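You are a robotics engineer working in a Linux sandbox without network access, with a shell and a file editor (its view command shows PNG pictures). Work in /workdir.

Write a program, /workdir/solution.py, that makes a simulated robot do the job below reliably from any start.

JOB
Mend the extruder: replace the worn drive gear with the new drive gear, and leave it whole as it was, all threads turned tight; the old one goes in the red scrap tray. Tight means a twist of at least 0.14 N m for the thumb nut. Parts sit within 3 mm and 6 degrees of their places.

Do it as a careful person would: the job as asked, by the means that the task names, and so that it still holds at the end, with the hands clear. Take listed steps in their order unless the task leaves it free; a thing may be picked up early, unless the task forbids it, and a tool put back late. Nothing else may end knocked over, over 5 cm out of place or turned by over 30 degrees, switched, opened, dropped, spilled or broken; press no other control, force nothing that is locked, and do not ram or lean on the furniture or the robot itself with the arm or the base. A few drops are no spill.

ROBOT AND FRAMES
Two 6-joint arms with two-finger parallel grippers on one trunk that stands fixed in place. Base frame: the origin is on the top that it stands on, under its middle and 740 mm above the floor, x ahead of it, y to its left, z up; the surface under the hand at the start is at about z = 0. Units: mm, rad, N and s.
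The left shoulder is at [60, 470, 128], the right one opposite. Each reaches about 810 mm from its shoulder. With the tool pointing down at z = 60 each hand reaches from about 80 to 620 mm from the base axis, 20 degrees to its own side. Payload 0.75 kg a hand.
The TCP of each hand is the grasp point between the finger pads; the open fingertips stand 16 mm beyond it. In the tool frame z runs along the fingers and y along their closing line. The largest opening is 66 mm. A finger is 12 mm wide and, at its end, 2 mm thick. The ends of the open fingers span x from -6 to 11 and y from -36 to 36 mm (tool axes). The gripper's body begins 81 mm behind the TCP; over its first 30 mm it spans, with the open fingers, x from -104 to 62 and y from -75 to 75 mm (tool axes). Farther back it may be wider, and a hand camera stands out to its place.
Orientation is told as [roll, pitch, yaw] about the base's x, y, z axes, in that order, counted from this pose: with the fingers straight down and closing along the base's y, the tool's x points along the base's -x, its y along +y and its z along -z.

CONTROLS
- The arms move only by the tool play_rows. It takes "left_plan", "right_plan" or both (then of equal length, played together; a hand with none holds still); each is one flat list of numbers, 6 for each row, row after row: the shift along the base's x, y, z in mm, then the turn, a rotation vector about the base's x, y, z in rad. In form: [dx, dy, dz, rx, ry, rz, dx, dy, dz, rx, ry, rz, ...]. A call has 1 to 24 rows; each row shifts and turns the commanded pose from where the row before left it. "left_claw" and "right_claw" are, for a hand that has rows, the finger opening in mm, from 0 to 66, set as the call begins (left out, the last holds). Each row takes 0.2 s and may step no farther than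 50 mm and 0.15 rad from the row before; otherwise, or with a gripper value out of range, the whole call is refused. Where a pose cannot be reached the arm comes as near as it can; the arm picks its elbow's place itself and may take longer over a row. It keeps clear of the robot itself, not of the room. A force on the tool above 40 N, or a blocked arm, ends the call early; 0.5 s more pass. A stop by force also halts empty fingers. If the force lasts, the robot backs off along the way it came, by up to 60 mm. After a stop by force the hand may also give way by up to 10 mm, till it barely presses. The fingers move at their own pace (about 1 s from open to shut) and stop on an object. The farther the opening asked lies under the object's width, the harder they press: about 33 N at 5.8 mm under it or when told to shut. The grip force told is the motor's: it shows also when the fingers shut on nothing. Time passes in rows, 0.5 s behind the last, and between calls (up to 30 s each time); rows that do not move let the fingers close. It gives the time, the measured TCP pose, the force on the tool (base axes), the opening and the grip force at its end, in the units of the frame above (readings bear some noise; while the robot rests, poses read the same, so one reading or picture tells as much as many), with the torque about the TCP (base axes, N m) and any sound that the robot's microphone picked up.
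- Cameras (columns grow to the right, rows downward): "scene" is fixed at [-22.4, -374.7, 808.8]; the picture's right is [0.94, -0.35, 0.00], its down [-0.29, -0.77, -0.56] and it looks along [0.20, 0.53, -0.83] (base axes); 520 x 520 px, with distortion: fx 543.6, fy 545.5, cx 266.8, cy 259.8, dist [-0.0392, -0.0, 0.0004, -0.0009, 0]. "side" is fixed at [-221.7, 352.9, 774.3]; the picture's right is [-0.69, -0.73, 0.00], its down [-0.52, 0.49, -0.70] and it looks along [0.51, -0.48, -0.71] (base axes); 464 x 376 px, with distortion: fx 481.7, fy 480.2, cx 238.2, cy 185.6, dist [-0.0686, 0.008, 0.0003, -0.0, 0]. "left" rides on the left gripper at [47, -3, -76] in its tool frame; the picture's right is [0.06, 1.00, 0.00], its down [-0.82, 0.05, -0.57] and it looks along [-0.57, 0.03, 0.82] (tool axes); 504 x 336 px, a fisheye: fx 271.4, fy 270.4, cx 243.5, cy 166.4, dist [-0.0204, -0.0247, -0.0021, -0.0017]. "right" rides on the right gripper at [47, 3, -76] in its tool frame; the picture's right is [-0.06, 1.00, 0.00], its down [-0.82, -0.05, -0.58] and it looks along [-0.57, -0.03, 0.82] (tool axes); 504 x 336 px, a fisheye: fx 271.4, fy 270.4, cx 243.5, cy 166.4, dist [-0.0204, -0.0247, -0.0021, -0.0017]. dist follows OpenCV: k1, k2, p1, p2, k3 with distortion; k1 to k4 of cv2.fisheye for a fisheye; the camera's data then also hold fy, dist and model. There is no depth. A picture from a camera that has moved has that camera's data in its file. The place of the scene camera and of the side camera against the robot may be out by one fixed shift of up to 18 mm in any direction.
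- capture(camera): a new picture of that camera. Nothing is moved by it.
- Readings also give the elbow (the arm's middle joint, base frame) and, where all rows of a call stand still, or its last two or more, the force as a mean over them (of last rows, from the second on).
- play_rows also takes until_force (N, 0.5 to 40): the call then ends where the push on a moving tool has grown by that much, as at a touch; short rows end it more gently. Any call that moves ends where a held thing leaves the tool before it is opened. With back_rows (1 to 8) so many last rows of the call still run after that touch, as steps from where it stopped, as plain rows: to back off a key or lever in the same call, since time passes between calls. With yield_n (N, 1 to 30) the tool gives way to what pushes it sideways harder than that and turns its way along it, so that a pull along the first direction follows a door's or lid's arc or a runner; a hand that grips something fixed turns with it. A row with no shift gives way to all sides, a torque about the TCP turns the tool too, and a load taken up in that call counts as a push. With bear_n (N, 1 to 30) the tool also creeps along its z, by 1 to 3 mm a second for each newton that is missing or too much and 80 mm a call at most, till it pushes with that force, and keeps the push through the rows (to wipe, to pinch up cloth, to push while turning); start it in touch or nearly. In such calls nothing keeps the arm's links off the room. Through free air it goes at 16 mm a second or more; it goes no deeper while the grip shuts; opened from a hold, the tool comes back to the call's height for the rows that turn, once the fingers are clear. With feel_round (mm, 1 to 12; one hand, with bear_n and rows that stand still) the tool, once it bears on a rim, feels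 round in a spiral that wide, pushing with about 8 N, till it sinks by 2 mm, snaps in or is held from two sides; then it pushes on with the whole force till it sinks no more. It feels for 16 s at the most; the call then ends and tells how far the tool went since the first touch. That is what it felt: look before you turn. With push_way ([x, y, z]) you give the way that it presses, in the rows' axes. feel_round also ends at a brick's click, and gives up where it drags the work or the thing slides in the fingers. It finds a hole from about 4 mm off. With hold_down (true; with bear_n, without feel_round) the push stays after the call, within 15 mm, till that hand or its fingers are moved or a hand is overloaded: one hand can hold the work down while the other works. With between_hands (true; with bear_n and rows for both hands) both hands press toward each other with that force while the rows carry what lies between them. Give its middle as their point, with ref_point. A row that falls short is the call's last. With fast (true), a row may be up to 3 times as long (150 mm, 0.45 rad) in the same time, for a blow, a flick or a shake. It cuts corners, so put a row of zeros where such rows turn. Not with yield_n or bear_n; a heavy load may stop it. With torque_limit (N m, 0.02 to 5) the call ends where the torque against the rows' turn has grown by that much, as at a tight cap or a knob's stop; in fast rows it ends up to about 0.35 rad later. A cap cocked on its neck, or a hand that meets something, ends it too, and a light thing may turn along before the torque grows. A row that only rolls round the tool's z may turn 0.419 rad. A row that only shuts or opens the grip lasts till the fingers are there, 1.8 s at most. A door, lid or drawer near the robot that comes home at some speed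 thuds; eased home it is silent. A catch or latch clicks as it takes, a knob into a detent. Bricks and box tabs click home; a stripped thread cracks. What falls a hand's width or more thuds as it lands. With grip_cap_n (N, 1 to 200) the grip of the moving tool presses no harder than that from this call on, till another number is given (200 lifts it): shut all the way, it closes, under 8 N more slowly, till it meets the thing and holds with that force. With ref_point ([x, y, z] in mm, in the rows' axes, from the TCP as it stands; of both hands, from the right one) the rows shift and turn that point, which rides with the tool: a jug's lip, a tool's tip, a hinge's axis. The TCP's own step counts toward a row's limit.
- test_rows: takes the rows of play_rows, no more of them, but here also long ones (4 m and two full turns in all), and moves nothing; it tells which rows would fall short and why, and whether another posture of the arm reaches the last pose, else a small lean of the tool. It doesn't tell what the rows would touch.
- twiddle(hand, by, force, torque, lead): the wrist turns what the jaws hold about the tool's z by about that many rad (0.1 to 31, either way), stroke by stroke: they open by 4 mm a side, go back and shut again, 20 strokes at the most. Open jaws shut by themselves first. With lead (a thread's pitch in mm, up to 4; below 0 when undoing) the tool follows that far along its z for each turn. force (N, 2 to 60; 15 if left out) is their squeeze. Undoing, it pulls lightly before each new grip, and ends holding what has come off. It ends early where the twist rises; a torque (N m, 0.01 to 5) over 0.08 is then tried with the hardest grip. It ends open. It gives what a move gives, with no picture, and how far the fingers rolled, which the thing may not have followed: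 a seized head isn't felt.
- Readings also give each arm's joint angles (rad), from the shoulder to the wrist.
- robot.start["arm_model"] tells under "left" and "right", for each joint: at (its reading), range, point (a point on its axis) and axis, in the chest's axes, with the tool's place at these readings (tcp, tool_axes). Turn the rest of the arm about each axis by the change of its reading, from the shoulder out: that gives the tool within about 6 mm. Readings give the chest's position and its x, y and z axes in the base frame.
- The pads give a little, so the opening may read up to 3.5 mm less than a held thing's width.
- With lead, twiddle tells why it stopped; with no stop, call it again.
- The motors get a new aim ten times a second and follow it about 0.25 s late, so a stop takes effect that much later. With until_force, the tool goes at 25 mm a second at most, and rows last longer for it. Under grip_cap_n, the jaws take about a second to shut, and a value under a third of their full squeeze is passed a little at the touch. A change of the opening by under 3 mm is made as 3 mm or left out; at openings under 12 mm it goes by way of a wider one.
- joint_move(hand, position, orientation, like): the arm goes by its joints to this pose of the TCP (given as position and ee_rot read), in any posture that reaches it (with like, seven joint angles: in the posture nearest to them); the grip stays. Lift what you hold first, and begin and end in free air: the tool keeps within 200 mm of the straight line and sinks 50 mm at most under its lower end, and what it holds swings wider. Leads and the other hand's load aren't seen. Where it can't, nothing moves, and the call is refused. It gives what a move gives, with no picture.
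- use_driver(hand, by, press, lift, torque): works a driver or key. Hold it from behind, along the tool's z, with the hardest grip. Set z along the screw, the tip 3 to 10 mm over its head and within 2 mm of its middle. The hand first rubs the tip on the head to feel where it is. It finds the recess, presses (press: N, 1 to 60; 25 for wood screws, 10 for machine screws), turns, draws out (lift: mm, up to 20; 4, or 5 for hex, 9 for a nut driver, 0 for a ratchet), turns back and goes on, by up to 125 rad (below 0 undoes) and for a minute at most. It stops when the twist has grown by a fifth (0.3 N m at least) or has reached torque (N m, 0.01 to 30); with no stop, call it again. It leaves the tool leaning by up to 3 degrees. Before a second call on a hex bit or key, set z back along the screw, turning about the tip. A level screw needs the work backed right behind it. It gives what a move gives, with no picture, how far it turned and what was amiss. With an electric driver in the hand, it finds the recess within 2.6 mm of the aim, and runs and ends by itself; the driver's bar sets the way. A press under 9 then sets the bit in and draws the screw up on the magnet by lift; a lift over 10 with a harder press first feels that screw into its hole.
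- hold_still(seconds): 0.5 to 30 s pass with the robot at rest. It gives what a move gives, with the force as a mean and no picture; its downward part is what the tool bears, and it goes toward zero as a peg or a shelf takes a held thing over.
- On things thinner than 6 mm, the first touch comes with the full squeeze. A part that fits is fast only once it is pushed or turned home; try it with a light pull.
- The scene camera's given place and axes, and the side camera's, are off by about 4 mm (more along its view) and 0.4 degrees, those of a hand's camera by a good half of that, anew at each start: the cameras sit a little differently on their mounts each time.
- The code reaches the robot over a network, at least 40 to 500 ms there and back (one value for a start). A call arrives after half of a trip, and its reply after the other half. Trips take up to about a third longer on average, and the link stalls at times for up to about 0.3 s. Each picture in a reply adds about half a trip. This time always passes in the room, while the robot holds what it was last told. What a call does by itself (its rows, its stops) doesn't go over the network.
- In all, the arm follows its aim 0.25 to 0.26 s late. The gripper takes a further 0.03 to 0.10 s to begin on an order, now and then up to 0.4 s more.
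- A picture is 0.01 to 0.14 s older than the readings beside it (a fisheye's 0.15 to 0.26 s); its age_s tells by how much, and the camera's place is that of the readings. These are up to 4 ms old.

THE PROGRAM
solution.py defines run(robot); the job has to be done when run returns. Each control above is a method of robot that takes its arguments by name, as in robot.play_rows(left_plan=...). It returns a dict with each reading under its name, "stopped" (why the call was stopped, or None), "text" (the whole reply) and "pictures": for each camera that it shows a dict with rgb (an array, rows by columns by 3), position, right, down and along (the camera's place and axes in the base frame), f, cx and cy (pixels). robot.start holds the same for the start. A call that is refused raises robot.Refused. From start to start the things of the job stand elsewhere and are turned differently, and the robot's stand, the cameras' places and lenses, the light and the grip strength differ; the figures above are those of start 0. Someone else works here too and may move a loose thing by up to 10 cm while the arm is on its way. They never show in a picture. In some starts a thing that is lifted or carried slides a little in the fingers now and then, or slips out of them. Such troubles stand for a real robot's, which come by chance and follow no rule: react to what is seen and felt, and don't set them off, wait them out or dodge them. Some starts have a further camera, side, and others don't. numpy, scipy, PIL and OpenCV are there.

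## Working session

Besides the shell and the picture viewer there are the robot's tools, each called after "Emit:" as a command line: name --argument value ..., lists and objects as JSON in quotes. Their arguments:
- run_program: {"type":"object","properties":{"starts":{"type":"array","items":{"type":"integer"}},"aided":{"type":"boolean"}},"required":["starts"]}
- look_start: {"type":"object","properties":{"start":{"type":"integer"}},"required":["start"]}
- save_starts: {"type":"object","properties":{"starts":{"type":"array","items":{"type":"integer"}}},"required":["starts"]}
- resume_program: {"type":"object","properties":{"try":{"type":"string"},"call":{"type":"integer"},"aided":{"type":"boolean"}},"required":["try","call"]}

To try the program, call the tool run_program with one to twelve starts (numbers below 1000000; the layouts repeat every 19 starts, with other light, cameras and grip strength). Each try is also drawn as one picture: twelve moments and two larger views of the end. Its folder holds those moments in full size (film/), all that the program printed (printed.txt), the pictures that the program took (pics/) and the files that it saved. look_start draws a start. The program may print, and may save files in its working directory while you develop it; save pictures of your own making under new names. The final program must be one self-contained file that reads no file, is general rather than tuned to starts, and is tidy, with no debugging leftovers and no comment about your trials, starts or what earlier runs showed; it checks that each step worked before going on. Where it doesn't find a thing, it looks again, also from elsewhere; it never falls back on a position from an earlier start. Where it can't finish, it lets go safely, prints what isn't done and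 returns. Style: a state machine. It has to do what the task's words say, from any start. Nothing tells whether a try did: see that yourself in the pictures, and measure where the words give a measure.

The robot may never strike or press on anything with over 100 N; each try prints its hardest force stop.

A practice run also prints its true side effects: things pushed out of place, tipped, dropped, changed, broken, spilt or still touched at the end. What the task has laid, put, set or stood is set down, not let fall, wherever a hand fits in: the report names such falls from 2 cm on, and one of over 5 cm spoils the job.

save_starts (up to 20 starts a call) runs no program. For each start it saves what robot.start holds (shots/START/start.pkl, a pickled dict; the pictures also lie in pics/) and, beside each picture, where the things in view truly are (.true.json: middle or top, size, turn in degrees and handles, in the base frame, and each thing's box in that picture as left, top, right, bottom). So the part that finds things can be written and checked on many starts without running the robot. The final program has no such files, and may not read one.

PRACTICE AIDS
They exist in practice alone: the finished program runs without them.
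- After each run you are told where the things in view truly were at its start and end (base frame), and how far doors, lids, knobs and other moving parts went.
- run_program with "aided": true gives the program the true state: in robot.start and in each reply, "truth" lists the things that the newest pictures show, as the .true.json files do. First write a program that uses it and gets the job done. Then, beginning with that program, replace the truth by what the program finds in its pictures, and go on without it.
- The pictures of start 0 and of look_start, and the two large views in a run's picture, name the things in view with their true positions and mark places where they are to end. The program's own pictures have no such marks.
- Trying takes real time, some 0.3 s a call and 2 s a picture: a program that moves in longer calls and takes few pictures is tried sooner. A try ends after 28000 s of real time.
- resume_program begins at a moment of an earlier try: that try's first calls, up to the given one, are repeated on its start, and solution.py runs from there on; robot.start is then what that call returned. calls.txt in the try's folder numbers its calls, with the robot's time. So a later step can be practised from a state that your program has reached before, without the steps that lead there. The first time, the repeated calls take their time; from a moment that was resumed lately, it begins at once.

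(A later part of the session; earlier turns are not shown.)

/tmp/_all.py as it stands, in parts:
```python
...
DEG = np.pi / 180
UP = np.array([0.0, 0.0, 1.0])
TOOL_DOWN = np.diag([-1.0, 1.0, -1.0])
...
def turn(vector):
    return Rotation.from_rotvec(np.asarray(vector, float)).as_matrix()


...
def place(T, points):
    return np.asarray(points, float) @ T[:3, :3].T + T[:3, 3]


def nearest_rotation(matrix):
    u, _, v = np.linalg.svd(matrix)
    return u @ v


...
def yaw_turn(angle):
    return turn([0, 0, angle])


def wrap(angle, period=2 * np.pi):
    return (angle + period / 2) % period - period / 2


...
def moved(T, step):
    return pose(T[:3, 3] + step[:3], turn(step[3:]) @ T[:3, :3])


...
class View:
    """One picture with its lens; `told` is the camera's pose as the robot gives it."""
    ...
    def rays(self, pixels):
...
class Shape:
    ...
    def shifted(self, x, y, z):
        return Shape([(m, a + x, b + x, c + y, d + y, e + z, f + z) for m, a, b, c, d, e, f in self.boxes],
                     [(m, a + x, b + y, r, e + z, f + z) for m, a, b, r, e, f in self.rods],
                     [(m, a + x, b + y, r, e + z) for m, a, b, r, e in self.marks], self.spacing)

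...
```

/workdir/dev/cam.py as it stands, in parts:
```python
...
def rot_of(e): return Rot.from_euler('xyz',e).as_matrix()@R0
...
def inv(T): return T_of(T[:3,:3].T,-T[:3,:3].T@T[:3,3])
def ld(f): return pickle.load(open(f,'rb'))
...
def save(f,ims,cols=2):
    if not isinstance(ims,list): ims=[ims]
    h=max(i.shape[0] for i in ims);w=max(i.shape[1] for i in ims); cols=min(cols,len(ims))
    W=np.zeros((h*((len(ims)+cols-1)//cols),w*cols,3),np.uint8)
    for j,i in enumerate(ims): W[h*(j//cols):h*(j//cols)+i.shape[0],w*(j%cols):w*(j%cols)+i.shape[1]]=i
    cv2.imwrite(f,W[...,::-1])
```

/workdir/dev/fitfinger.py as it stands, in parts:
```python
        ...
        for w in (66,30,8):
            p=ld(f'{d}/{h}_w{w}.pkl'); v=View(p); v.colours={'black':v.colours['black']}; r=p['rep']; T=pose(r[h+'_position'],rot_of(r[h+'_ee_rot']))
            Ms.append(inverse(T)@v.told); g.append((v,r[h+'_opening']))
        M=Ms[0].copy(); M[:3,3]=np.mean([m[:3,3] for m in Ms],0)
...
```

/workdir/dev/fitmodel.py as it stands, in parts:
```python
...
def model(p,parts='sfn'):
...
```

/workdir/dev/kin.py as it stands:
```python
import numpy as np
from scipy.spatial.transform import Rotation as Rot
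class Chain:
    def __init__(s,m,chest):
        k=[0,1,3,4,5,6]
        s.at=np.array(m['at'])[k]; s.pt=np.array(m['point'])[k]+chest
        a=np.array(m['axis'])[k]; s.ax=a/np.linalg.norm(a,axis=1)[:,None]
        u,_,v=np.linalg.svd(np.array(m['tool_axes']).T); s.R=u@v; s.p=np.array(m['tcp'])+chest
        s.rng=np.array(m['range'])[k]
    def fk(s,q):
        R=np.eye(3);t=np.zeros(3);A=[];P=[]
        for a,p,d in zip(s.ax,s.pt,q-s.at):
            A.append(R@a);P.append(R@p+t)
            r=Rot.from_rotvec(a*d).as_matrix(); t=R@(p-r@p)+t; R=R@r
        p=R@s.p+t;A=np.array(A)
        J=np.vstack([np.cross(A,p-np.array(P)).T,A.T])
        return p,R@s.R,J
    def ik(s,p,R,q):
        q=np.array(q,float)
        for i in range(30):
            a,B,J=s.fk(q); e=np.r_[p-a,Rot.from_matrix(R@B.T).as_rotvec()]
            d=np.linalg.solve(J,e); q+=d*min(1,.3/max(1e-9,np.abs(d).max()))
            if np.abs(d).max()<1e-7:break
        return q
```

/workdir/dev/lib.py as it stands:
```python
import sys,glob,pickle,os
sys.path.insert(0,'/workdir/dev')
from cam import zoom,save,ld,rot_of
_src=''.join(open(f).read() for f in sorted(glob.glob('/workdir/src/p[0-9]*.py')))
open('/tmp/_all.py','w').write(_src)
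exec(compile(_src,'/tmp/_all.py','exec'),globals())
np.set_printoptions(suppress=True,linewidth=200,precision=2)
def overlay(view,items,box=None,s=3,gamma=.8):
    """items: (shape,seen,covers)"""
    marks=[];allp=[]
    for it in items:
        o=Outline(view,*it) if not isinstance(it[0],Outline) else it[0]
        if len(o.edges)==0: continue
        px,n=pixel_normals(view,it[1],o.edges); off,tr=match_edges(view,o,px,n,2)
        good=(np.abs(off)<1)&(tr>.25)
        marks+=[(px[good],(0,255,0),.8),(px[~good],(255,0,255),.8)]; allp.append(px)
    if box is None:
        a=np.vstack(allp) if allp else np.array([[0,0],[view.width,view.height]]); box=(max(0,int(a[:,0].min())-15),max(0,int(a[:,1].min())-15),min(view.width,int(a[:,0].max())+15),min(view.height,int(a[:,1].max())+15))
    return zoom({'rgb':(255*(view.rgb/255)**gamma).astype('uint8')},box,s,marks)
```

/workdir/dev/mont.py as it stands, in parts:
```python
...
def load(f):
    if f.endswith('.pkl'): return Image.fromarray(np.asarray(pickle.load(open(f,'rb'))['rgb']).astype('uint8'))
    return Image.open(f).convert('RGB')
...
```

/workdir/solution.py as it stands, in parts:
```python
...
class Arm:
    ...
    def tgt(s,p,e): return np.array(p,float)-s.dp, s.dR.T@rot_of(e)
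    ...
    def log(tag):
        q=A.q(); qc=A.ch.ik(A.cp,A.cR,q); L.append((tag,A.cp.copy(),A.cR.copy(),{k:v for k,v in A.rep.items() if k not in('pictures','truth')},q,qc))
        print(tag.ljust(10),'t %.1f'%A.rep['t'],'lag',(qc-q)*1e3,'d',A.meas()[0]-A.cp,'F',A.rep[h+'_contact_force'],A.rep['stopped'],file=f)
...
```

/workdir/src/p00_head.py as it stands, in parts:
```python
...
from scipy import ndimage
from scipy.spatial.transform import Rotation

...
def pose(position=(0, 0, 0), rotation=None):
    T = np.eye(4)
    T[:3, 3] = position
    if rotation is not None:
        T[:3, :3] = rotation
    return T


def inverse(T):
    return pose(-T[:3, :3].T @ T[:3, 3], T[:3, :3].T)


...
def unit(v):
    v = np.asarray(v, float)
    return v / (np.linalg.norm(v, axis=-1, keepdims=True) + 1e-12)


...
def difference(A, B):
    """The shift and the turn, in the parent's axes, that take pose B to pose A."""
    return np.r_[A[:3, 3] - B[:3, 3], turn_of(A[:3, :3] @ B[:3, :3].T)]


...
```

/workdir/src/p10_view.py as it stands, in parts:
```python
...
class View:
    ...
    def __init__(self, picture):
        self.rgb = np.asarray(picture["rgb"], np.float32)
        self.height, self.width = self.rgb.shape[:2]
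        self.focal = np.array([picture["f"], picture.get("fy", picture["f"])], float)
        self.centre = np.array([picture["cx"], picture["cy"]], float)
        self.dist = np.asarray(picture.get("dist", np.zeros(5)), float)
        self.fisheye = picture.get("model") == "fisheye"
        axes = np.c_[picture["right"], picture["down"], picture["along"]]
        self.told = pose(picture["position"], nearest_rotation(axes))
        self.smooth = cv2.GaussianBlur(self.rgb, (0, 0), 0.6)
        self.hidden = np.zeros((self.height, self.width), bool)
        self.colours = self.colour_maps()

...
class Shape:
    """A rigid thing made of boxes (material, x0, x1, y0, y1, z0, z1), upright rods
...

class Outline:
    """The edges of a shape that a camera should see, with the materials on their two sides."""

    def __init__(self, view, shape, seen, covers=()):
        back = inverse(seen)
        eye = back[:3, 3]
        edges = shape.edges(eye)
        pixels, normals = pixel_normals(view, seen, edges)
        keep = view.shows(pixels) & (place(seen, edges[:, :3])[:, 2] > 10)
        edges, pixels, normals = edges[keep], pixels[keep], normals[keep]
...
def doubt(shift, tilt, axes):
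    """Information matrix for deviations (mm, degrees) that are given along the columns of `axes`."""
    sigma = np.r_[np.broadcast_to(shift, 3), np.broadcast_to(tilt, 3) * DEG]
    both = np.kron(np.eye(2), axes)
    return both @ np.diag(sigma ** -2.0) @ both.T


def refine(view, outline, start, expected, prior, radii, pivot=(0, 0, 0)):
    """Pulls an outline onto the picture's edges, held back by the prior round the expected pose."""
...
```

View /tmp/v.png

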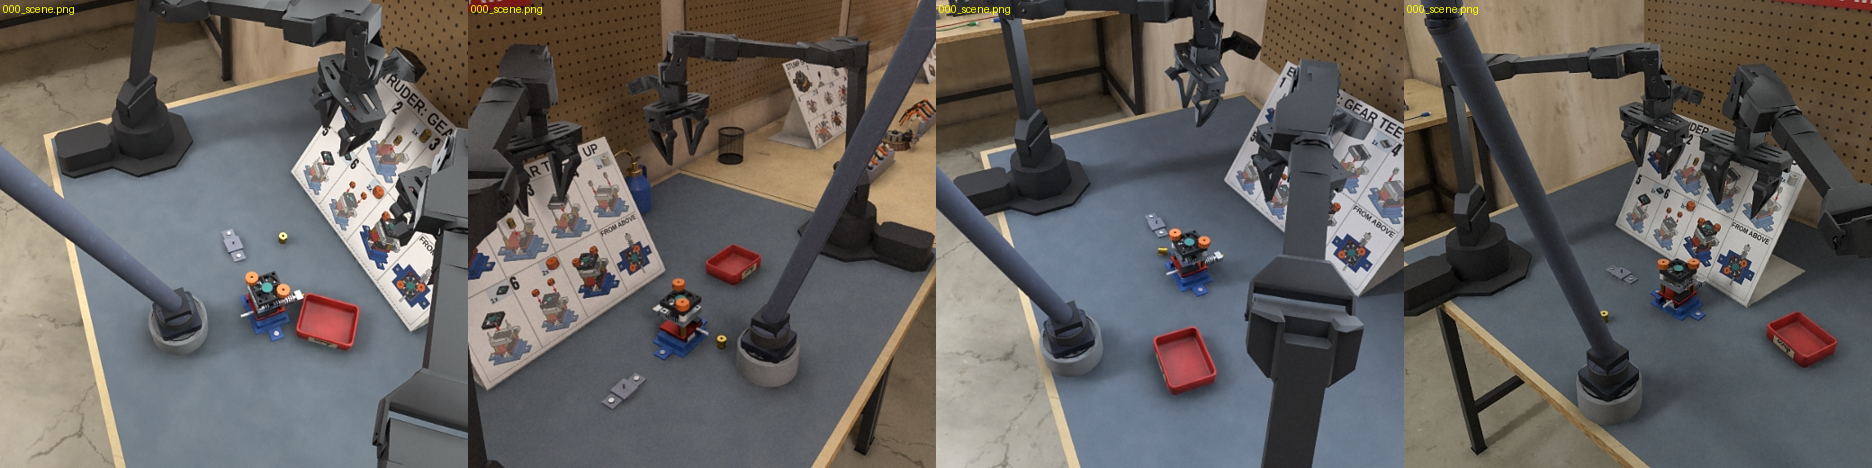

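```bash
cd /workdir; cat > /tmp/t8.py <<'E'
import sys; sys.path.insert(0,'/workdir/dev')
from lib import *
M=ld('/tmp/mounts.pkl')['start0right']; v=View(ld('runs/006_start0/right_w66.pkl'))
def tri(obs):
    A=0;b=0
    for w,px in obs:
        d=M[:3,:3]@v.rays([px])[0]; o=M[:3,3]-[0,w/2,0]; Pm=np.eye(3)-np.outer(d,d); A=A+Pm; b=b+Pm@o
    return np.linalg.solve(A,b)
print('ring',tri([(66,(498,205)),(30,(424,218)),(8,(344,224))]))
print('end',tri([(30,(499,203)),(8,(463,212))]))
print('end top',tri([(30,(472,157)),(8,(433,161))]))
print('ring top',tri([(66,(475,165)),(30,(392,167)),(8,(322,170))]))
print('notch',tri([(66,(433,168)),(30,(360,173)),(8,(300,177))]))
print('end bottom',tri([(30,(494,235)),(8,(455,257))]))
print('window tip',tri([(66,(352,147)),(30,(300,150)),(8,(264,151))]))
print('window root',tri([(66,(405,320)),(30,(343,335))]))
print('square',tri([(30,(449,296)),(8,(379,320))]),tri([(30,(496,271)),(8,(455,293))]))
print('screw',tri([(66,(478,279)),(30,(403,310)),(8,(332,326))]))
E
python3 /tmp/t8.py
```

```text
ring [ 25.35   7.94 -56.4 ]
end [ 24.45  27.59 -56.01]
end top [ 25.96  27.47 -45.22]
ring top [ 27.     6.8  -48.08]
notch [ 18.74   6.5  -38.11]
end bottom [ 21.53  24.62 -60.51]
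window tip [ 2.33  2.16 -3.13]
window root [-17.28   7.57 -55.71]
square [ 19.26  11.62 -65.55] [ 19.19  23.94 -65.48]
screw [ 12.66   7.93 -62.84]
```

```bash
cd /workdir; python3 - <<'E'
s=open('src/p00_head.py').read()
s=s.replace('from scipy.spatial.transform import Rotation','from scipy.spatial import ConvexHull\nfrom scipy.spatial.transform import Rotation')
open('src/p00_head.py','w').write(s)
s=open('src/p10_view.py').read()
s=s.replace('''class Outline:
    """The edges''','''class Hull:
    """A convex body that hides what lies behind it."""

    def __init__(self, corners):
        self.planes = ConvexHull(corners).equations

    def cast(self, eye, rays):
        slope = rays @ self.planes[:, :3].T
        t = -(self.planes[:, :3] @ eye + self.planes[:, 3]) / np.where(np.abs(slope) < 1e-9, 1e-9, slope)
        enter, leave = np.where(slope < 0, t, 0).max(axis=1), np.where(slope >= 0, t, 1e9).min(axis=1)
        return (np.where(enter < leave, enter, 1e9),)


class Outline:
    """The edges''')
s=s.replace('''        self.hidden = np.zeros((self.height, self.width), bool)
''','''        rows, columns = np.mgrid[:self.height, :self.width]
        self.hidden = self.fisheye & (np.hypot(columns - self.centre[0], rows - self.centre[1]) > 0.98 * self.focal[0])
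''')
open('src/p10_view.py','w').write(s)
E
cat > src/p20_things.py <<'E'


# ---------------------------------------------------------------- the things of the job

STUDS = ((20.0, -20.0), (-20.0, 20.0))
STUD_TIP = 95.0
CORNERS = [(x, y) for x in (-20, 20) for y in (-20, 20)]

FRAME = Shape(
    boxes=[("blue", -33.7, 33.7, -39.5, 39.5, 0, 2.7), ("blue", -11.7, 11.7, -61.9, 61.9, 0, 2.7),
           ("blue", -26.9, 26.9, -34.5, -21, 2.7, 18.7), ("blue", -26.9, 26.9, 21, 34.5, 2.7, 18.7),
           ("cover", -21, 21, -21, 21, 2.7, 26), ("red", -26.9, 26.9, -27, 27, 26, 30.4),
           ("black", -25.9, 11, -25, -14, 30.4, 37), ("cover", 20, 70, -11, 11, 29, 48),
           ("cover", -48, -10, -12, -3, 33, 43)],
    rods=[("white", 0, y, 4.3, 2.7, 5.5) for y in (-52.2, 52.2)]
    + [("gold", x, y, 4, 30.4, 52) for x, y in STUDS] + [("cover", 0, -14, 7, 31, 47)]
    + [("white", x, y, 2, 52, STUD_TIP) for x, y in STUDS])

SHAPES = {
    "nut": Shape(rods=[("orange", 0, 0, 10.55, 3.3, 14.1), ("orange", 0, 0, 5, 0, 3.3)], marks=[("hole", 0, 0, 2.1, 14.1)]),
    "fan": Shape(boxes=[("black", -25, 25, -25, 25, 0.3, 11)],
                 marks=[("teal", 0, 0, 9.1, 11)] + [("hole", x, y, 2.55, 11) for x, y in CORNERS]),
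    "spacer": Shape(rods=[("white", 0, 0, 6, 0, 11)], marks=[("hole", 0, 0, 2.4, 11)], spacing=0.8),
    "sink": Shape(boxes=[("white", -25.1, 25.1, -25.1, 25.1, 0.1, 12.1)], marks=[("hole", x, y, 2.4, 12.1) for x, y in CORNERS]),
    "worn": Shape(rods=[("black", 0, 0, 8, 0, 18)], spacing=0.8),
    "gear": Shape(rods=[("gold", 0, 0, 8, 0, 18)], marks=[("hole", 0, 0, 2.5, 18)], spacing=0.8),
}

BLADE = [(-1, -0.1, 15.2), (8.4, -0.1, 15.2), (9, 1.9, 14.9), (-1, 1.9, 14.9), (15.7, 17, -19.2), (-13, 17, -19.2),
         (-24.9, 6.6, -50.5), (19, 5.2, -38), (-25, 28, -50), (20, 27, -42)]
KNUCKLE = [(x, y, z) for y in (7, 28.5) for x, z in ((20, -42), (26, -45.5), (27.5, -52), (25, -60), (20, -70),
                                                     (15, -80), (-25, -80), (-25, -50))]
FINGER_EDGES = [((-0.92, -0.1, 15.12), (8.33, -0.05, 15.19), 6, 0.15, 0.85),
                ((-24.9, 6.59, -50.53), (-0.92, -0.1, 15.12), 30, 0.15, 0.97),
                ((8.99, 1.92, 14.81), (15.69, 16.97, -19.2), 16, 0.08, 0.75)]


def finger_points(points, side, opening):
    return np.array(points, float) * (1, side, 1) + (0, side * opening / 2, 0)


class FingerOutline:
    """The edges of both fingers as the hand's camera sees them, in the tool's frame."""

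    def __init__(self, opening):
        found = []
        for side in (1, -1):
            for a, b, count, first, last in FINGER_EDGES:
                a, b = finger_points([a, b], side, opening)
                share = np.linspace(first, last, count)[:, None]
                found.append(np.c_[a + (b - a) * share, np.tile(side * unit(b - a), (count, 1))])
        self.edges = np.vstack(found)
        self.weights = np.ones(len(self.edges))
        self.before, self.after = np.full(len(self.edges), "ground"), np.full(len(self.edges), "black")
E
cat > /tmp/t9.py <<'E'
import sys; sys.path.insert(0,'/workdir/dev')
from lib import *
ims=[];MM=ld('/tmp/mounts.pkl')
for f,k in (('runs/006_start0/right_w66.pkl','start0right'),('runs/006_start3/left_w30.pkl','start3left'),('runs/006_start5/left_w8.pkl','start5left')):
    p=ld(f); v=View(p); M=MM[k]; o=p['rep'][k[6:]+'_opening']
    px=np.stack(np.meshgrid(np.arange(504),np.arange(336)),-1).reshape(-1,2); R=v.rays(px)@M[:3,:3].T
    m=np.zeros(len(px),bool)
    for s in (1,-1):
        for H in (BLADE,KNUCKLE): m|=Hull(finger_points(H,s,o)).cast(M[:3,3],R)[0]<1e8
    im=(255*(v.rgb/255)**.6).astype('uint8'); im[(m.reshape(336,504)|v.hidden),0]=200; ims.append(im)
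save('/tmp/v.png',ims,3)
for key in MM:
    d='runs/006_'+key.replace('left','').replace('right',''); h='left' if 'left' in key else 'right'
    p=ld(f'{d}/{h}_w66.pkl'); v=View(p); r=p['rep']; M=inverse(pose(r[h+'_position'],rot_of(r[h+'_ee_rot'])))@v.told
    piv=M[:3,3]
    f=refine(v,FingerOutline(r[h+'_opening']),inverse(M),inverse(M),doubt(2,.2,np.eye(3)),(14,12,8,5,3,2,2),piv)
    print(key,difference(inverse(f.seen),MM[key])[:3],'%.2f'%f.agreement,end=' | ')
E
python3 /tmp/t9.py
```

```text
start0left [-0.11  0.12  0.02] 0.86 | start0right [-0.09 -0.2   0.06] 0.85 | start1left [0.04 0.06 0.  ] 1.00 | start1right [-0.05 -0.21 -0.08] 0.96 | start12left [-0.04  0.21 -0.04] 0.85 | start12right [-0.01 -0.03 -0.03] 0.88 | start13left [-0.06  0.32 -0.1 ] 0.71 | start13right [ 0.06  0.08 -0.14] 0.89 | start18left [ 0.04  0.01 -0.07] 0.74 | start18right [ 0.02  0.07 -0.11] 0.96 | start2left [-0.09  0.13 -0.21] 0.89 | start2right [ 0.01 -0.14 -0.04] 1.00 | start3left [ 0.06  0.18 -0.06] 0.97 | start3right [ 0.07 -0.05 -0.05] 0.96 | start4left [ 0.01 -0.05 -0.07] 0.98 | start4right [ 0.02  0.08 -0.07] 0.95 | start5left [ 0.03  0.24 -0.1 ] 0.78 | start5right [-0.07 -0.06  0.  ] 0.88 | start6left [-0.01  0.09 -0.14] 0.92 | start6right [ 0.04 -0.02  0.  ] 0.94 | start8left [ 0.12  0.04 -0.1 ] 0.97 | start8right [ 0.11 -0.08 -0.02] 0.98 | start9left [0.05 0.07 0.09] 0.96 | start9right [ 0.02  0.08 -0.05] 1.00 | 
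```

View /tmp/v.png

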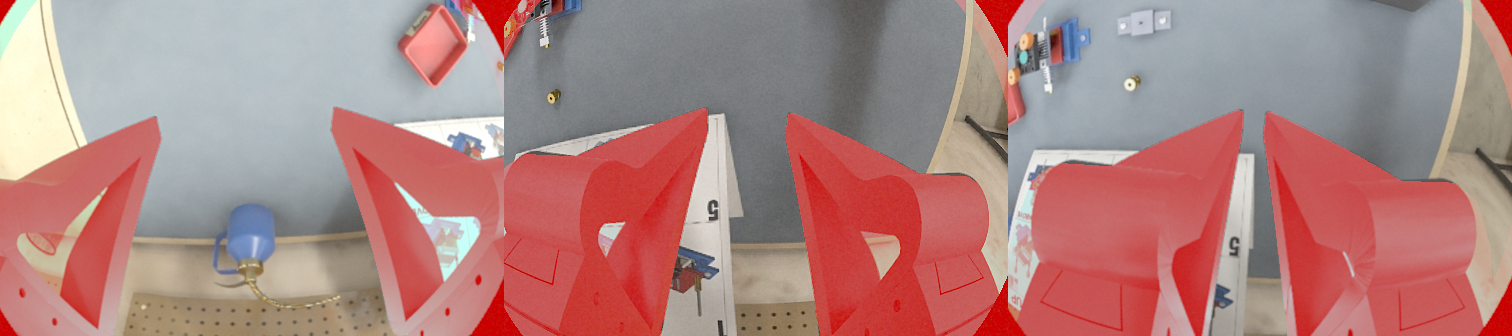

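```bash
cd /workdir; cat > /tmp/t10.py <<'E'
import sys; sys.path.insert(0,'/workdir/dev')
from lib import *
from kin import Chain
for st,h in ((0,'right'),(6,'left')):
    d=f'runs/008_start{st}'; c,am=ld(d+'/info.pkl'); L=ld(d+'/log.pkl'); ch=Chain(am[h],np.array([0,0,128.]))
    X=[];Y=[]
    for tag,cp,cR,rep,q,qc in L[8:-6]:
        J=ch.fk(q)[2].copy(); J[:3]/=1000; tau=J.T@np.r_[rep[h+'_contact_force'],rep[h+'_moment']]; X.append(qc-q);Y.append(tau)
    X=np.array(X);Y=np.array(Y)
    for j in range(6):
        k=np.polyfit(X[:,j],Y[:,j],1); print(j,k,'r',np.corrcoef(X[:,j],Y[:,j])[0,1].round(2),end=' | ')
    print(); print(np.c_[X*1e3,Y][[0,1,2,7,8,12,13,-1]])
E
python3 /tmp/t10.py
```

```text
0 [-14.19   0.03] r -0.15 | 1 [-3.8  -0.26] r -0.31 | 2 [-65.49  -0.68] r -0.71 | 3 [-6.73  0.06] r -0.15 | 4 [ 6.53 -0.11] r 0.18 | 5 [-1.35  0.03] r -0.19 | 
[[  4.22  -4.92 -22.61   2.52   6.59   6.13   0.13   0.13   1.33   0.01   0.97  -0.03]
 [ -8.87 -30.74  -2.42   2.79  -0.1   -7.36   0.17  -0.41  -1.46   0.07  -0.9    0.03]
 [ -3.78 -27.43  -6.17   1.39  -2.06  -3.18   0.16  -0.06  -1.25   0.12  -0.89   0.06]
 [ -1.46 -29.61   0.46   1.37 -10.64  -3.58  -0.12  -0.3   -1.58   0.03  -1.04   0.05]
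 [ -1.58  -2.93  -0.53  -0.55  -3.79  -3.48   0.05  -0.38  -0.42   0.09  -0.12   0.07]
 [ -2.93  -3.14  -8.84   0.33  -9.39  -4.95  -0.35  -0.11   0.41  -0.14   0.36   0.03]
 [ -0.22  -4.53  -7.29   1.58  -5.23  -0.51   0.11  -0.14   0.46   0.05   0.39   0.  ]
 [  2.51  59.42  15.49   4.96 -76.12   2.89   0.12  -0.57  -0.78   0.16  -0.27   0.05]]
0 [-14.32   0.03] r -0.13 | 1 [-13.3   -0.43] r -0.57 | 2 [-34.76  -0.48] r -0.42 | 3 [-1.51  0.06] r -0.03 | 4 [-2.11 -0.22] r -0.07 | 5 [-1.58  0.03] r -0.24 | 
[[  6.13  -8.44 -18.16  -3.09   1.3    6.37  -0.27   0.24   1.08  -0.16   0.72  -0.04]
 [ -4.32 -32.37   3.31  -2.03  -6.73  -7.71  -0.23   0.15  -0.98  -0.05  -0.84   0.04]
 [ -5.29 -30.26   0.69  -1.3   -8.1   -6.29   0.28   0.39  -0.84   0.15  -0.81   0.02]
 [  0.65 -28.77   4.26  -2.51  -9.41  -1.67   0.13  -0.22  -1.16   0.08  -0.78   0.04]
 [ -1.14  -5.69   2.8   -1.36  -9.11  -2.88   0.39  -0.77  -0.64   0.24  -0.11   0.05]
 [ -3.26  -2.86  -2.33  -2.02  -4.92  -4.88  -0.25  -0.61  -0.49  -0.06  -0.05   0.03]
 [ -1.29  -5.38   1.64  -3.9   -6.99  -0.57  -0.19  -0.85  -0.72  -0.03  -0.12   0.06]
 [  2.9   48.95  23.07  -2.8  -76.02   8.86  -0.33  -0.87  -0.33  -0.1    0.16   0.03]]
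```

```bash
cd /workdir; cat > src/p30_arm.py <<'E'


# ---------------------------------------------------------------- the arms

class Trouble(Exception):
    """A step did not work out."""


class Chain:
    """The kinematics of one arm."""

    JOINTS = [0, 1, 3, 4, 5, 6]

    def __init__(self, model, chest):
        self.zero = np.array(model["at"], float)[self.JOINTS]
        self.limits = np.array(model["range"], float)[self.JOINTS]
        self.points = place(chest, np.array(model["point"], float)[self.JOINTS])
        self.axes = unit(np.array(model["axis"], float)[self.JOINTS]) @ chest[:3, :3].T
        self.tool = chest @ pose(model["tcp"], nearest_rotation(np.array(model["tool_axes"], float).T))
        self.shoulder = self.points[1]

    def forward(self, angles):
        """The tool's pose and its Jacobian."""
        T, axes, points = np.eye(4), [], []
        turns = turn(self.axes * (angles - self.zero)[:, None])
        for axis, point, rotation in zip(self.axes, self.points, turns):
            axes.append(T[:3, :3] @ axis)
            points.append(place(T, point))
            T = T @ pose(point - rotation @ point, rotation)
        T = T @ self.tool
        return T, np.c_[np.cross(axes, T[:3, 3] - np.array(points)), axes].T

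    def solve(self, T, angles):
        """The joint angles for a pose, found from those given; None if it is out of reach."""
        angles = np.array(angles, float)
        for _ in range(60):
            now, jacobian = self.forward(angles)
            step = np.linalg.lstsq(jacobian, difference(T, now), rcond=None)[0]
            angles += step * min(1.0, 0.3 / max(np.abs(step[:5]).max(), 1e-9))
            angles[:5] = np.clip(angles[:5], self.limits[:5, 0] + 0.02, self.limits[:5, 1] - 0.02)
            if np.abs(step).max() < 1e-6:
                angles[5] = wrap(angles[5])
                return angles
        return None


class Gauge:
    """A Kalman filter for the extruder's place (x, y, yaw) and for each arm's errors:
    six joint offsets, the play in each joint, and a shift."""

    SLOTS = {"left": np.arange(3, 18), "right": np.arange(18, 33)}
    OFFSETS = np.array([1.2, 0.9, 1.2, 2.5, 2.2, 3.0]) * DEG
    PLAY = np.array([3.0, 2.0, 2.0, 3.0, 3.0, 8.0]) * 1e-3

    def __init__(self):
        self.state = np.zeros(33)
        self.spread = np.diag(np.r_[15, 15, 3 * DEG, np.tile(np.r_[self.OFFSETS, self.PLAY, 1.5, 1.5, 1.5], 2)] ** 2)

    def site(self, state=None):
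        x, y, yaw = (self.state if state is None else state)[:3]
        return pose((x, y, 0), yaw_turn(yaw))

    def errors(self, side, state=None):
        own = (self.state if state is None else state)[self.SLOTS[side]]
        return own[:6] + own[6:12], own[12:]

    def joints_moved(self, side, change):
        slots = self.SLOTS[side][6:12]
        kept = np.ones(33)
        kept[slots] = np.exp(-np.abs(change) / 0.02)
        self.state *= kept
        self.spread *= np.outer(kept, kept)
        self.spread[slots, slots] += (1 - kept[slots] ** 2) * self.PLAY ** 2

    def update(self, slopes, before, after, change):
        """Takes in a measurement that has shifted a predicted quantity and narrowed its covariance."""
        gain = self.spread @ slopes.T @ np.linalg.inv(before)
        self.state += gain @ change
        self.spread -= gain @ (before - after) @ gain.T


class Hand:
    """One arm with its gripper and camera. Poses are true ones: the readings, put right by the gauge."""

    ROLL_LIMIT = 2.9

    def __init__(self, robot, side, gauge):
        self.robot, self.side, self.gauge = robot, side, gauge
        start = robot.start
        chest = pose(start["chest position"], nearest_rotation(np.array(start["chest axes"], float).T))
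        self.chain = Chain(start["arm_model"][side], chest)
        self.angles = np.array(start[side + "_joint angles"], float)[Chain.JOINTS]
        self.note(start)
        self.aim, self.command, self.in_step = self.angles.copy(), self.read_pose, False
        self.lag = np.array([[-6, -30, -20, -4, -8, -6], [5, 2, 3, 3, 3, 6]]) * 1e-3
        self.told_mount = inverse(self.read_pose) @ View(start["pictures"][side]).told
        self.mount = self.told_mount
        self.load = None
        slopes = np.zeros((3, 33))
        slopes[:, Gauge.SLOTS[side][:6]] = self.chain.forward(self.angles)[1][:3]
        before = slopes @ gauge.spread @ slopes.T
        gauge.update(slopes, before, np.linalg.inv(np.linalg.inv(before) + np.eye(3) / 25), np.zeros(3))

    # -- readings

    def note(self, reply):
        side = self.side
        rotation = Rotation.from_euler("xyz", reply[side + "_ee_rot"]).as_matrix() @ TOOL_DOWN
        self.read_pose = pose(reply[side + "_position"], rotation)
        self.joint_reading = [float(a) for a in reply[side + "_joint angles"]]
        self.opening, self.squeeze = reply[side + "_opening"], reply[side + "_finger_force"]
        self.force, self.moment = np.array(reply[side + "_contact_force"]), np.array(reply[side + "_moment"])
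        self.stopped, self.text = reply["stopped"], reply["text"]
        self.take_angles(self.read_pose, np.array(self.joint_reading)[Chain.JOINTS])

    def take_angles(self, read_pose, near):
        angles = self.chain.solve(read_pose, near)
        angles = near if angles is None else angles
        self.gauge.joints_moved(self.side, angles - self.angles)
        self.angles = angles

    def tool(self, state=None):
        offsets, shift = self.gauge.errors(self.side, state)
        return pose(shift) @ self.chain.forward(self.angles + offsets)[0]

    def angles_for(self, T):
        offsets, shift = self.gauge.errors(self.side)
        angles = self.chain.solve(pose(-shift) @ T, self.angles)
        if angles is None:
            return None
        angles -= offsets
        angles[5] = wrap(angles[5])
        return angles

    def reaches(self, T, roll_limit=ROLL_LIMIT):
        angles = self.angles_for(T)
        return angles is not None and abs(angles[5]) < roll_limit and angles[2] > self.chain.limits[2, 0] + 0.2

    # -- motion

    def play(self, commands, opening=None, **options):
        """Sends the commanded poses as rows."""
        for first in range(0, len(commands), 24):
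            rows = []
            for command in commands[first:first + 24]:
                rows += [float(v) for v in difference(command, self.command)]
                self.command = command
            arguments = dict(options, **{self.side + "_plan": rows})
            if opening is not None:
                arguments[self.side + "_claw"] = float(opening)
            self.note(self.robot.play_rows(**arguments))
            if self.stopped:
                self.restart_from_reading()
                return

    def restart_from_reading(self):
        """After a stop the robot's command lies where the tool has got to."""
        self.aim, self.command, self.in_step = self.angles.copy(), self.read_pose, False

    def get_in_step(self):
        """Pins the robot's command, which rows only change, to a known pose. For free air only."""
        if not self.in_step:
            euler = Rotation.from_matrix(self.command[:3, :3] @ TOOL_DOWN).as_euler("xyz")
            self.note(self.robot.joint_move(hand=self.side, position=[float(v) for v in self.command[:3, 3]],
                                            orientation=[float(v) for v in euler], like=self.joint_reading))
            self.in_step = True

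    def stretch(self, first, last, pace):
        """Commanded poses along a straight, eased line between two sets of joint angles."""
        roll = last[5] - first[5]
        start = self.chain.forward(first)[0]
        way = difference(self.chain.forward(np.r_[last[:5], first[5]])[0], start)
        count = int(np.ceil(1.57 * max(np.linalg.norm(way[:3]) / pace, (np.linalg.norm(way[3:]) + abs(roll)) / 0.14, 0.1)))
        shares = (1 - np.cos(np.pi * np.arange(1, count + 1) / count)) / 2
        return [moved(start, way * s) @ pose(rotation=yaw_turn(roll * s)) for s in shares]

    def move(self, *targets, pace=40, free=True, opening=None, **options):
        """Goes through the targets, leading each joint by the lag that its friction causes.
        A free move is one that is to touch nothing: the lags are learnt from it."""
        commands, angles, aim = [], self.angles, self.aim
        for target in targets:
            goal = self.angles_for(target)
            if goal is None:
                raise Trouble("a pose is out of the %s arm's reach" % self.side)
            way = np.sign(goal - angles) * (np.abs(goal - angles) > 1.5e-3)
            lag = np.where(way > 0, self.lag[1], np.where(way < 0, self.lag[0], aim - angles))
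            commands += self.stretch(aim, goal + lag, pace)
            angles, aim = goal, goal + lag
        self.aim = aim
        self.play(commands, opening, **options)
        if free and self.stopped:
            raise Trouble("the %s arm was stopped: %s" % (self.side, self.stopped))
        if free:
            miss = np.clip(angles - self.angles, -0.012, 0.012)
            self.lag += 0.6 * miss * np.array([way < 0, way > 0])
            self.lag[1] = np.maximum(self.lag[1], self.lag[0])

    def miss(self, target):
        return difference(target, self.tool())

    def settle(self, target, across=0.7, along=1.2, tilt=0.7 * DEG, tries=5):
        """Repeats small moves until the readings agree with the target."""
        for _ in range(tries):
            miss = self.miss(target)
            if np.hypot(*miss[:2]) < across and abs(miss[2]) < along and np.linalg.norm(miss[3:]) < tilt:
                return True
            self.move(target, pace=3)
        return False

    def roll(self, angle, **options):
        """Turns the last joint alone."""
        count = int(np.ceil(abs(angle) / options.pop("pace", 0.4)))
        start = self.command
        self.aim = self.aim + np.r_[np.zeros(5), angle]
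        self.play([start @ pose(rotation=yaw_turn(angle * (i + 1) / count)) for i in range(count)], **options)

    def grip(self, opening):
        self.play([self.command], opening)

    # -- sight

    def look(self):
        view = View(self.robot.capture(camera=self.side)["pictures"][self.side])
        self.take_angles(view.told @ inverse(self.told_mount), self.angles)
        return view

    def camera(self, state=None):
        return self.tool(state) @ self.mount

    def finger_covers(self):
        return [(Hull(finger_points(corners, side, self.opening)), inverse(self.mount))
                for side in (1, -1) for corners in (BLADE, KNUCKLE)]

    def find_mount(self):
        """Measures where the camera sits against the fingers."""
        told = inverse(self.told_mount)
        fit = refine(self.look(), FingerOutline(self.opening), told, told, doubt(2, 0.2, np.eye(3)),
                     (16, 12, 8, 5, 3, 2, 2), self.told_mount[:3, 3])
        if fit.agreement > 0.5:
            self.mount = inverse(fit.seen)
        return fit.agreement > 0.5

    def sight_extruder(self, view, shape, covers, reach=8, needed=0.45):
        """Fits the extruder in a view from this hand and, if it agrees, corrects the gauge."""
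        gauge, pivot = self.gauge, pose((0, 0, 50))

        def seen(state):
            return inverse(self.camera(state)) @ gauge.site(state) @ pivot

        expected, slopes = seen(gauge.state), np.zeros((6, 33))
        for i in np.r_[0:3, Gauge.SLOTS[self.side]]:
            slopes[:, i] = difference(seen(gauge.state + 1e-5 * np.eye(33)[i]), expected) / 1e-5
        before = slopes @ gauge.spread @ slopes.T + np.linalg.inv(doubt(0.15, 0.08, np.eye(3)))
        fit = fit_shape(view, shape, expected @ inverse(pivot), np.linalg.inv(before), reach, covers, pivot[:3, 3])
        if fit.agreement > needed:
            after = np.linalg.inv(np.linalg.inv(before) + 0.3 * fit.information)
            gauge.update(slopes, before, after, difference(fit.seen @ pivot, expected))
        return fit.agreement > needed
E
cat > dev/z_dev.py <<'E'


# ---------------------------------------------------------------- development hooks (not in the final file)
import pickle, time, inspect, os
np.set_printoptions(suppress=True, linewidth=220, precision=2)
_LOG = open('log.txt', 'w') if os.environ.get('NOLOG') is None else open('/dev/null', 'w')
_N = {'call': 0, 'pic': 0, 'fit': 0, 't': 0}
def say(*a): print('[%d %.0f]' % (_N['call'], _N['t']), *a, file=_LOG, flush=True)
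def six(d): return np.r_[d[:3], d[3:] / DEG]
class Spy:
    def __init__(s, r): s.r = r; s.start = r.start; s.Refused = r.Refused; s.truth = None
    def __getattr__(s, n):
        f = getattr(s.r, n)
        def g(**k):
            rep = f(**k); _N['call'] += 1; _N['t'] = rep.get('t', _N['t'])
            if n == 'capture':
                _N['pic'] += 1; s.truth = rep.get('truth')
                for p in rep['pictures'].values(): p['id'] = _N['call']; p['truth'] = s.truth
            if rep.get('stopped'): say('STOPPED', rep['stopped'])
            for line in rep.get('text', '').split('\n'):
                if any(w in line for w in ('sound', 'heard', 'click', 'thud', 'crack', 'short', 'slid')): say('TEXT', line[:200])
            return rep
        return g
_vi = View.__init__
def _vinit(s, p):
    _vi(s, p); s.picture = p; s.saved = False
View.__init__ = _vinit
def keep(view):
    if not view.saved:
        p = dict(view.picture); p['rgb'] = cv2.imencode('.png', np.asarray(p['rgb'], np.uint8))[1]
        pickle.dump(p, open('v%04d.pkl' % p.get('id', 0), 'wb')); view.saved = True
_fs = fit_shape
def fit_shape(view, shape, expected, prior, reach=0, covers=(), pivot=(0, 0, 0), tries=2):
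    fit = _fs(view, shape, expected, prior, reach, covers, pivot, tries); keep(view); _N['fit'] += 1
    name = ([k for k, v in SHAPES.items() if v is shape] + ['frame' if len(shape.boxes) > 6 else 'other'])[0]
    sh = lambda s: ('S', s.boxes, s.rods, s.marks, s.spacing) if isinstance(s, Shape) else ('H', s.planes)
    pickle.dump((view.picture.get('id', 0), name, sh(shape), expected, prior, reach, [(sh(c), w) for c, w in covers], pivot, fit.seen, fit.agreement), open('fits.pkl', 'ab'))
    say('  fit', _N['fit'], name, 'ag %.2f n %d' % (fit.agreement, fit.count), 'moved', six(difference(fit.seen @ pose(pivot), expected @ pose(pivot))).round(1))
    return fit
_mv = Hand.move
def _move(s, *t, **k):
    _mv(s, *t, **k); say('  move', s.side[0], inspect.stack()[1].function, t[-1][:3, 3].round(1), 'miss', six(s.miss(t[-1])).round(1), 'F', s.force, 'op', s.opening)
Hand.move = _move
_gr = Hand.grip
def _grip(s, o):
    _gr(s, o); say('  grip', o, '->', s.opening, s.squeeze, 'F', s.force)
Hand.grip = _grip
_ro = Hand.roll
def _roll(s, a, **k):
    q = s.angles[5]; _ro(s, a, **k); say('  roll %.2f got %.2f' % (a, s.angles[5] - q), k, 'at', s.tool()[:3, 3].round(1), 'F', s.force, 'M', s.moment, 'op', s.opening)
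Hand.roll = _roll
_run = run
def run(robot):
    _run(Spy(robot))
E
cat > dev/build.sh <<'E'
#!/bin/bash
# build.sh [dev|final] [extra file]
cd /workdir
if [ "$1" = final ]; then cat src/p[0-9]*.py > solution.py; else cat src/p[0-9]*.py $2 dev/z_dev.py > solution.py; fi
NOLOG=1 python3 -c "import solution" && wc -l solution.py
E
chmod +x dev/build.sh
cat >> dev/lib.py <<'E'
def unshape(s):
    if s[0]=='S': return Shape(*s[1:])
    h=Hull.__new__(Hull); h.planes=s[1]; return h
def getview(d,i):
    p=ld(f'{d}/v{i:04d}.pkl'); p['rgb']=cv2.imdecode(p['rgb'],1); v=View(p); v.picture=p; return v
def getfits(d):
    F=[];f=open(d+'/fits.pkl','rb')
    while True:
        try: F.append(pickle.load(f))
        except EOFError: break
    return [dict(id=a[0],name=a[1],shape=unshape(a[2]),expected=a[3],prior=a[4],reach=a[5],covers=[(unshape(c),w) for c,w in a[6]],pivot=a[7],seen=a[8],ag=a[9]) for a in F]
E
cat > dev/show.py <<'E'
"""show.py rundir fit numbers... : overlays of logged fits"""
from lib import *
d=sys.argv[1] if '/' in sys.argv[1] else glob.glob('/workdir/runs/'+sys.argv[1]+'*')[0]
F=getfits(d); ims=[]; S=int(os.environ.get('S',460))
for a in sys.argv[2:]:
    fs=[F[int(n)-1] for n in a.split('+')]; v=getview(d,fs[0]['id'])
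    im=overlay(v,[(f['shape'],f['seen'],f['covers']) for f in fs],s=4,box=(120,0,390,230) if os.environ.get('W') else None)
    if v.fisheye: im=im[::-1,::-1]
    k=S/max(im.shape[:2]); im=cv2.resize(np.ascontiguousarray(im),None,fx=k,fy=k,interpolation=cv2.INTER_AREA if k<1 else cv2.INTER_CUBIC)
    cv2.putText(im,'%s %s %.2f'%(a,fs[0]['name'],fs[0]['ag']),(3,14),0,.5,(255,255,255),1); ims.append(im)
save('/tmp/v.png',ims,int(os.environ.get('C',4)))
E
cat > /tmp/x1.py <<'E'
def down(position, yaw):
    return pose(position, yaw_turn(yaw) @ TOOL_DOWN)
SEAT={'gear':31,'worn':31,'sink':52,'spacer':64,'fan':75,'nut':86}
def run(robot):
    T={t['name']:t for t in robot.start['truth']}
    c=np.array(T['cooling fan']['centre']); G=Gauge(); G.state[:2]=c[:2]+[5,-6]
    H={s:Hand(robot,s,G) for s in('left','right')}
    for s,h in H.items():
        h.get_in_step(); h.move(down((250,330 if s=='left' else -330,240),0)); say('mount',h.find_mount(),h.mount[:3,3])
    h=H['right' if c[1]<0 else 'left']; sg=1 if h.side=='left' else -1; yaw=-sg*np.pi/2
    parts={'worn':('worn',0,0),'sink':('sink',0,0),'s0':('spacer',*STUDS[0]),'s1':('spacer',*STUDS[1]),'fan':('fan',0,0),'n0':('nut',*STUDS[0]),'n1':('nut',*STUDS[1])}
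    def shape():
        S=FRAME
        for k,x,y in parts.values(): S=S+SHAPES[k].shifted(x,y,SEAT[k])
        return S
    held=[]
    def sight(reach=8):
        v=h.look(); ok=h.sight_extruder(v,shape(),h.finger_covers()+held,reach); return v
    def at(p,y=yaw): return G.site()@down(p,y)
    h.move(at((0,sg*40,200))); sight(40); h.move(at((0,0,140))); sight(20); say('gauge',G.state[:3],G.errors(h.side))
    spots=[(x,sg*y) for y in (230,300) for x in (130,190,250)]
    def park(z,w):
        x,y=spots.pop(0); p=h.tool()[:3,3]
        h.move(down((x,y,p[2]),yaw),down((x,y,z+12),yaw)); v=h.look(); keep(v)
        h.move(down((x,y,z-6),yaw),pace=4,free=False); t=h.tool(); h.move(t,free=False); h.grip(w); h.move(down((x,y,z+35),yaw)); keep(h.look()); h.move(down((x,y,150),yaw))
    for n in('n0','n1'):
        _,x,y=parts[n]; h.move(at((x,y,130)),opening=34); sight(); h.move(at((x,y,110)),pace=8); h.settle(at((x,y,105))); sight(); rise=0
        for k in range(20):
            h.roll(2.7-h.angles[5]); sight(); tgt=h.tool(); tgt=pose(place(G.site(),(x,y,105+rise)),turn(np.cross(tgt[:3,2],-UP))@tgt[:3,:3]); h.settle(tgt,across=1,tries=2)
            h.grip(0); z0=h.tool()[2,3]
            h.roll(-5.4); t=h.tool(); h.move(pose((0,0,8))@t,pace=4,free=False); up=h.tool()[2,3]-z0; say('STROKE',k,'up %.1f'%up)
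            if up>4.5: break
            h.move(t,free=False); h.grip(34); rise+=.6
        del parts[n]
        h.move(pose((0,0,25))@h.tool(),pace=8,free=False); v=sight(); park(19,34); h.move(at((0,0,140))); sight()
    for n,z,w,yw,zz in(('fan',91.5,66,yaw,16.5),('s0',81,30,yaw,17),('s1',81,30,yaw,17),('sink',69,66,yaw,17)):
        _,x,y=parts[n]; h.move(at((x,y,130),yw),opening=w); sight(); h.move(at((x,y,z+12),yw),pace=8); sight(); h.move(at((x,y,z),yw),pace=4); h.settle(at((x,y,z),yw)); sight()
        h.grip(0); sight(); del parts[n]
        for dz in (10,20,35,55): h.move(at((x,y,z+dz),yw),pace=4,free=False); keep(h.look())
        park(zz,w); h.move(at((0,0,150))); sight()
    for yw in(0,-.8,-1.57,-2.36,-3.1,.8):
        h.move(at((0,0,125),sg*yw),opening=66); sight()
    h.move(at((0,0,150)))
    for yw in(-1.57,-.8):
        h.move(G.site()@pose(yaw_turn(sg*yw)@(-60,0,110),yaw_turn(sg*yw)@turn((0,-.5,0))@TOOL_DOWN)); sight()
    h.move(at((0,0,150)))
E
dev/build.sh dev /tmp/x1.py
```

```text
827 solution.py
```

Emit:
run_program --starts '[0,6]' --aided true

```text
start 0: the program ran to its end; ended at 586 s after 325 calls; force stops 1, the hardest at 42 N; side effects: none; picture: runs/009_start0/film.png
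truly, at the start (base frame, mm): new drive gear middle [245.0, 106.0, 9.0], turned -60.0 degrees; heat sink middle [155.0, -20.0, 58.0], turned -90.0 degrees; spacer middle [175.0, -40.0, 69.0], turned -90.0 degrees; spacer middle [135.0, 0.0, 69.0], turned -90.0 degrees; cooling fan middle [155.0, -20.0, 80.0], turned -90.0 degrees; thumb nut middle [175.0, -40.0, 93.0], turned -90.0 degrees; thumb nut middle [135.0, 0.0, 93.0], turned -90.0 degrees; red scrap tray top [246.0, -87.0, 4.0], turned -38.0 degrees; extruder leaflet middle [452.0, 64.0, 133.0], turned -84.0 degrees; scrap tray middle [246.0, -87.0, 14.0], turned -38.0 degrees; oil can middle [550.0, -320.0, 93.0], turned -70.0 degrees
truly, at the end (base frame, mm): new drive gear middle [245.0, 106.0, 9.0], turned -60.0 degrees; heat sink middle [250.0, -296.0, 6.0], turned -90.0 degrees; spacer middle [190.0, -299.0, 6.0], turned -95.0 degrees; cooling fan middle [251.0, -228.0, 6.0], turned -90.0 degrees; thumb nut middle [131.0, -224.0, 7.0], turned 80.0 degrees; thumb nut middle [192.0, -227.0, 7.0], turned 21.0 degrees; worn drive gear middle [155.0, -20.0, 40.0], turned -90.0 degrees; red scrap tray top [246.0, -87.0, 4.0], turned -38.0 degrees; scrap tray middle [246.0, -87.0, 14.0], turned -38.0 degrees; extruder leaflet middle [452.0, 64.0, 133.0], turned -84.0 degrees

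start 6: the program crashed; ended at 7 s after 7 calls; force stops 0; side effects: none; picture: runs/009_start6/film.png
truly, at the start (base frame, mm): new drive gear middle [103.0, 137.0, 9.0], turned 8.0 degrees; heat sink middle [205.0, 30.0, 58.0], turned -90.0 degrees; spacer middle [225.0, 10.0, 69.0], turned -90.0 degrees; spacer middle [185.0, 50.0, 69.0], turned -90.0 degrees; cooling fan middle [205.0, 30.0, 80.0], turned -90.0 degrees; thumb nut middle [225.0, 10.0, 93.0], turned -90.0 degrees; thumb nut middle [185.0, 50.0, 93.0], turned -90.0 degrees; red scrap tray top [185.0, -152.0, 4.0], turned 38.0 degrees; extruder leaflet middle [483.0, 133.0, 133.0], turned -91.0 degrees; scrap tray middle [185.0, -152.0, 14.0], turned 38.0 degrees; oil can middle [600.0, -270.0, 93.0], turned -70.0 degrees
truly, at the end (base frame, mm): new drive gear middle [103.0, 137.0, 9.0], turned 8.0 degrees; heat sink middle [205.0, 30.0, 58.0], turned -90.0 degrees; spacer middle [225.0, 10.0, 69.0], turned -90.0 degrees; spacer middle [185.0, 50.0, 69.0], turned -90.0 degrees; cooling fan middle [205.0, 30.0, 80.0], turned -90.0 degrees; thumb nut middle [225.0, 10.0, 93.0], turned -90.0 degrees; thumb nut middle [185.0, 50.0, 93.0], turned -90.0 degrees; worn drive gear middle [205.0, 30.0, 40.0], turned -90.0 degrees; red scrap tray top [185.0, -152.0, 4.0], turned 38.0 degrees; scrap tray middle [185.0, -152.0, 14.0], turned 38.0 degrees; extruder leaflet middle [483.0, 133.0, 133.0], turned -91.0 degrees; oil can middle [600.0, -270.0, 93.0], turned -70.0 degrees; spider abdomen middle [223.0, -744.0, 54.0], turned 0.0 degrees
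Traceback (most recent call last):
  File "solution.py", line 827, in run
    _run(Spy(robot))
    ~~~~^^^^^^^^^^^^
  File "solution.py", line 747, in run
    h.move(at((0,sg*40,200))); sight(40); h.move(at((0,0,140))); sight(20); say('gauge',G.state[:3],G.errors(h.side))
    ~~~~~~^^^^^^^^^^^^^^^^^^^
  File "solution.py", line 815, in _move
    _mv(s, *t, **k); say('  move', s.side[0], inspect.stack()[1].function, t[-1][:3, 3].round(1), 'miss', six(s.miss(t[-1])).round(1), 'F', s.force, 'op', s.opening)
    ~~~^^^^^^^^^^^^
  File "solution.py", line 659, in move
    self.play(commands, opening, **options)
    ~~~~~~~~~^^^^^^^^^^^^^^^^^^^^^^^^^^^^^^
  File "solution.py", line 620, in play
    self.note(self.robot.play_rows(**arguments))
              ~~~~~~~~~~~~~~~~~~~~^^^^^^^^^^^^^
  File "solution.py", line 788, in g
    rep = f(**k); _N['call'] += 1; _N['t'] = rep.get('t', _N['t'])
Refused: row 1 steps farther than a row can; nothing moved
```

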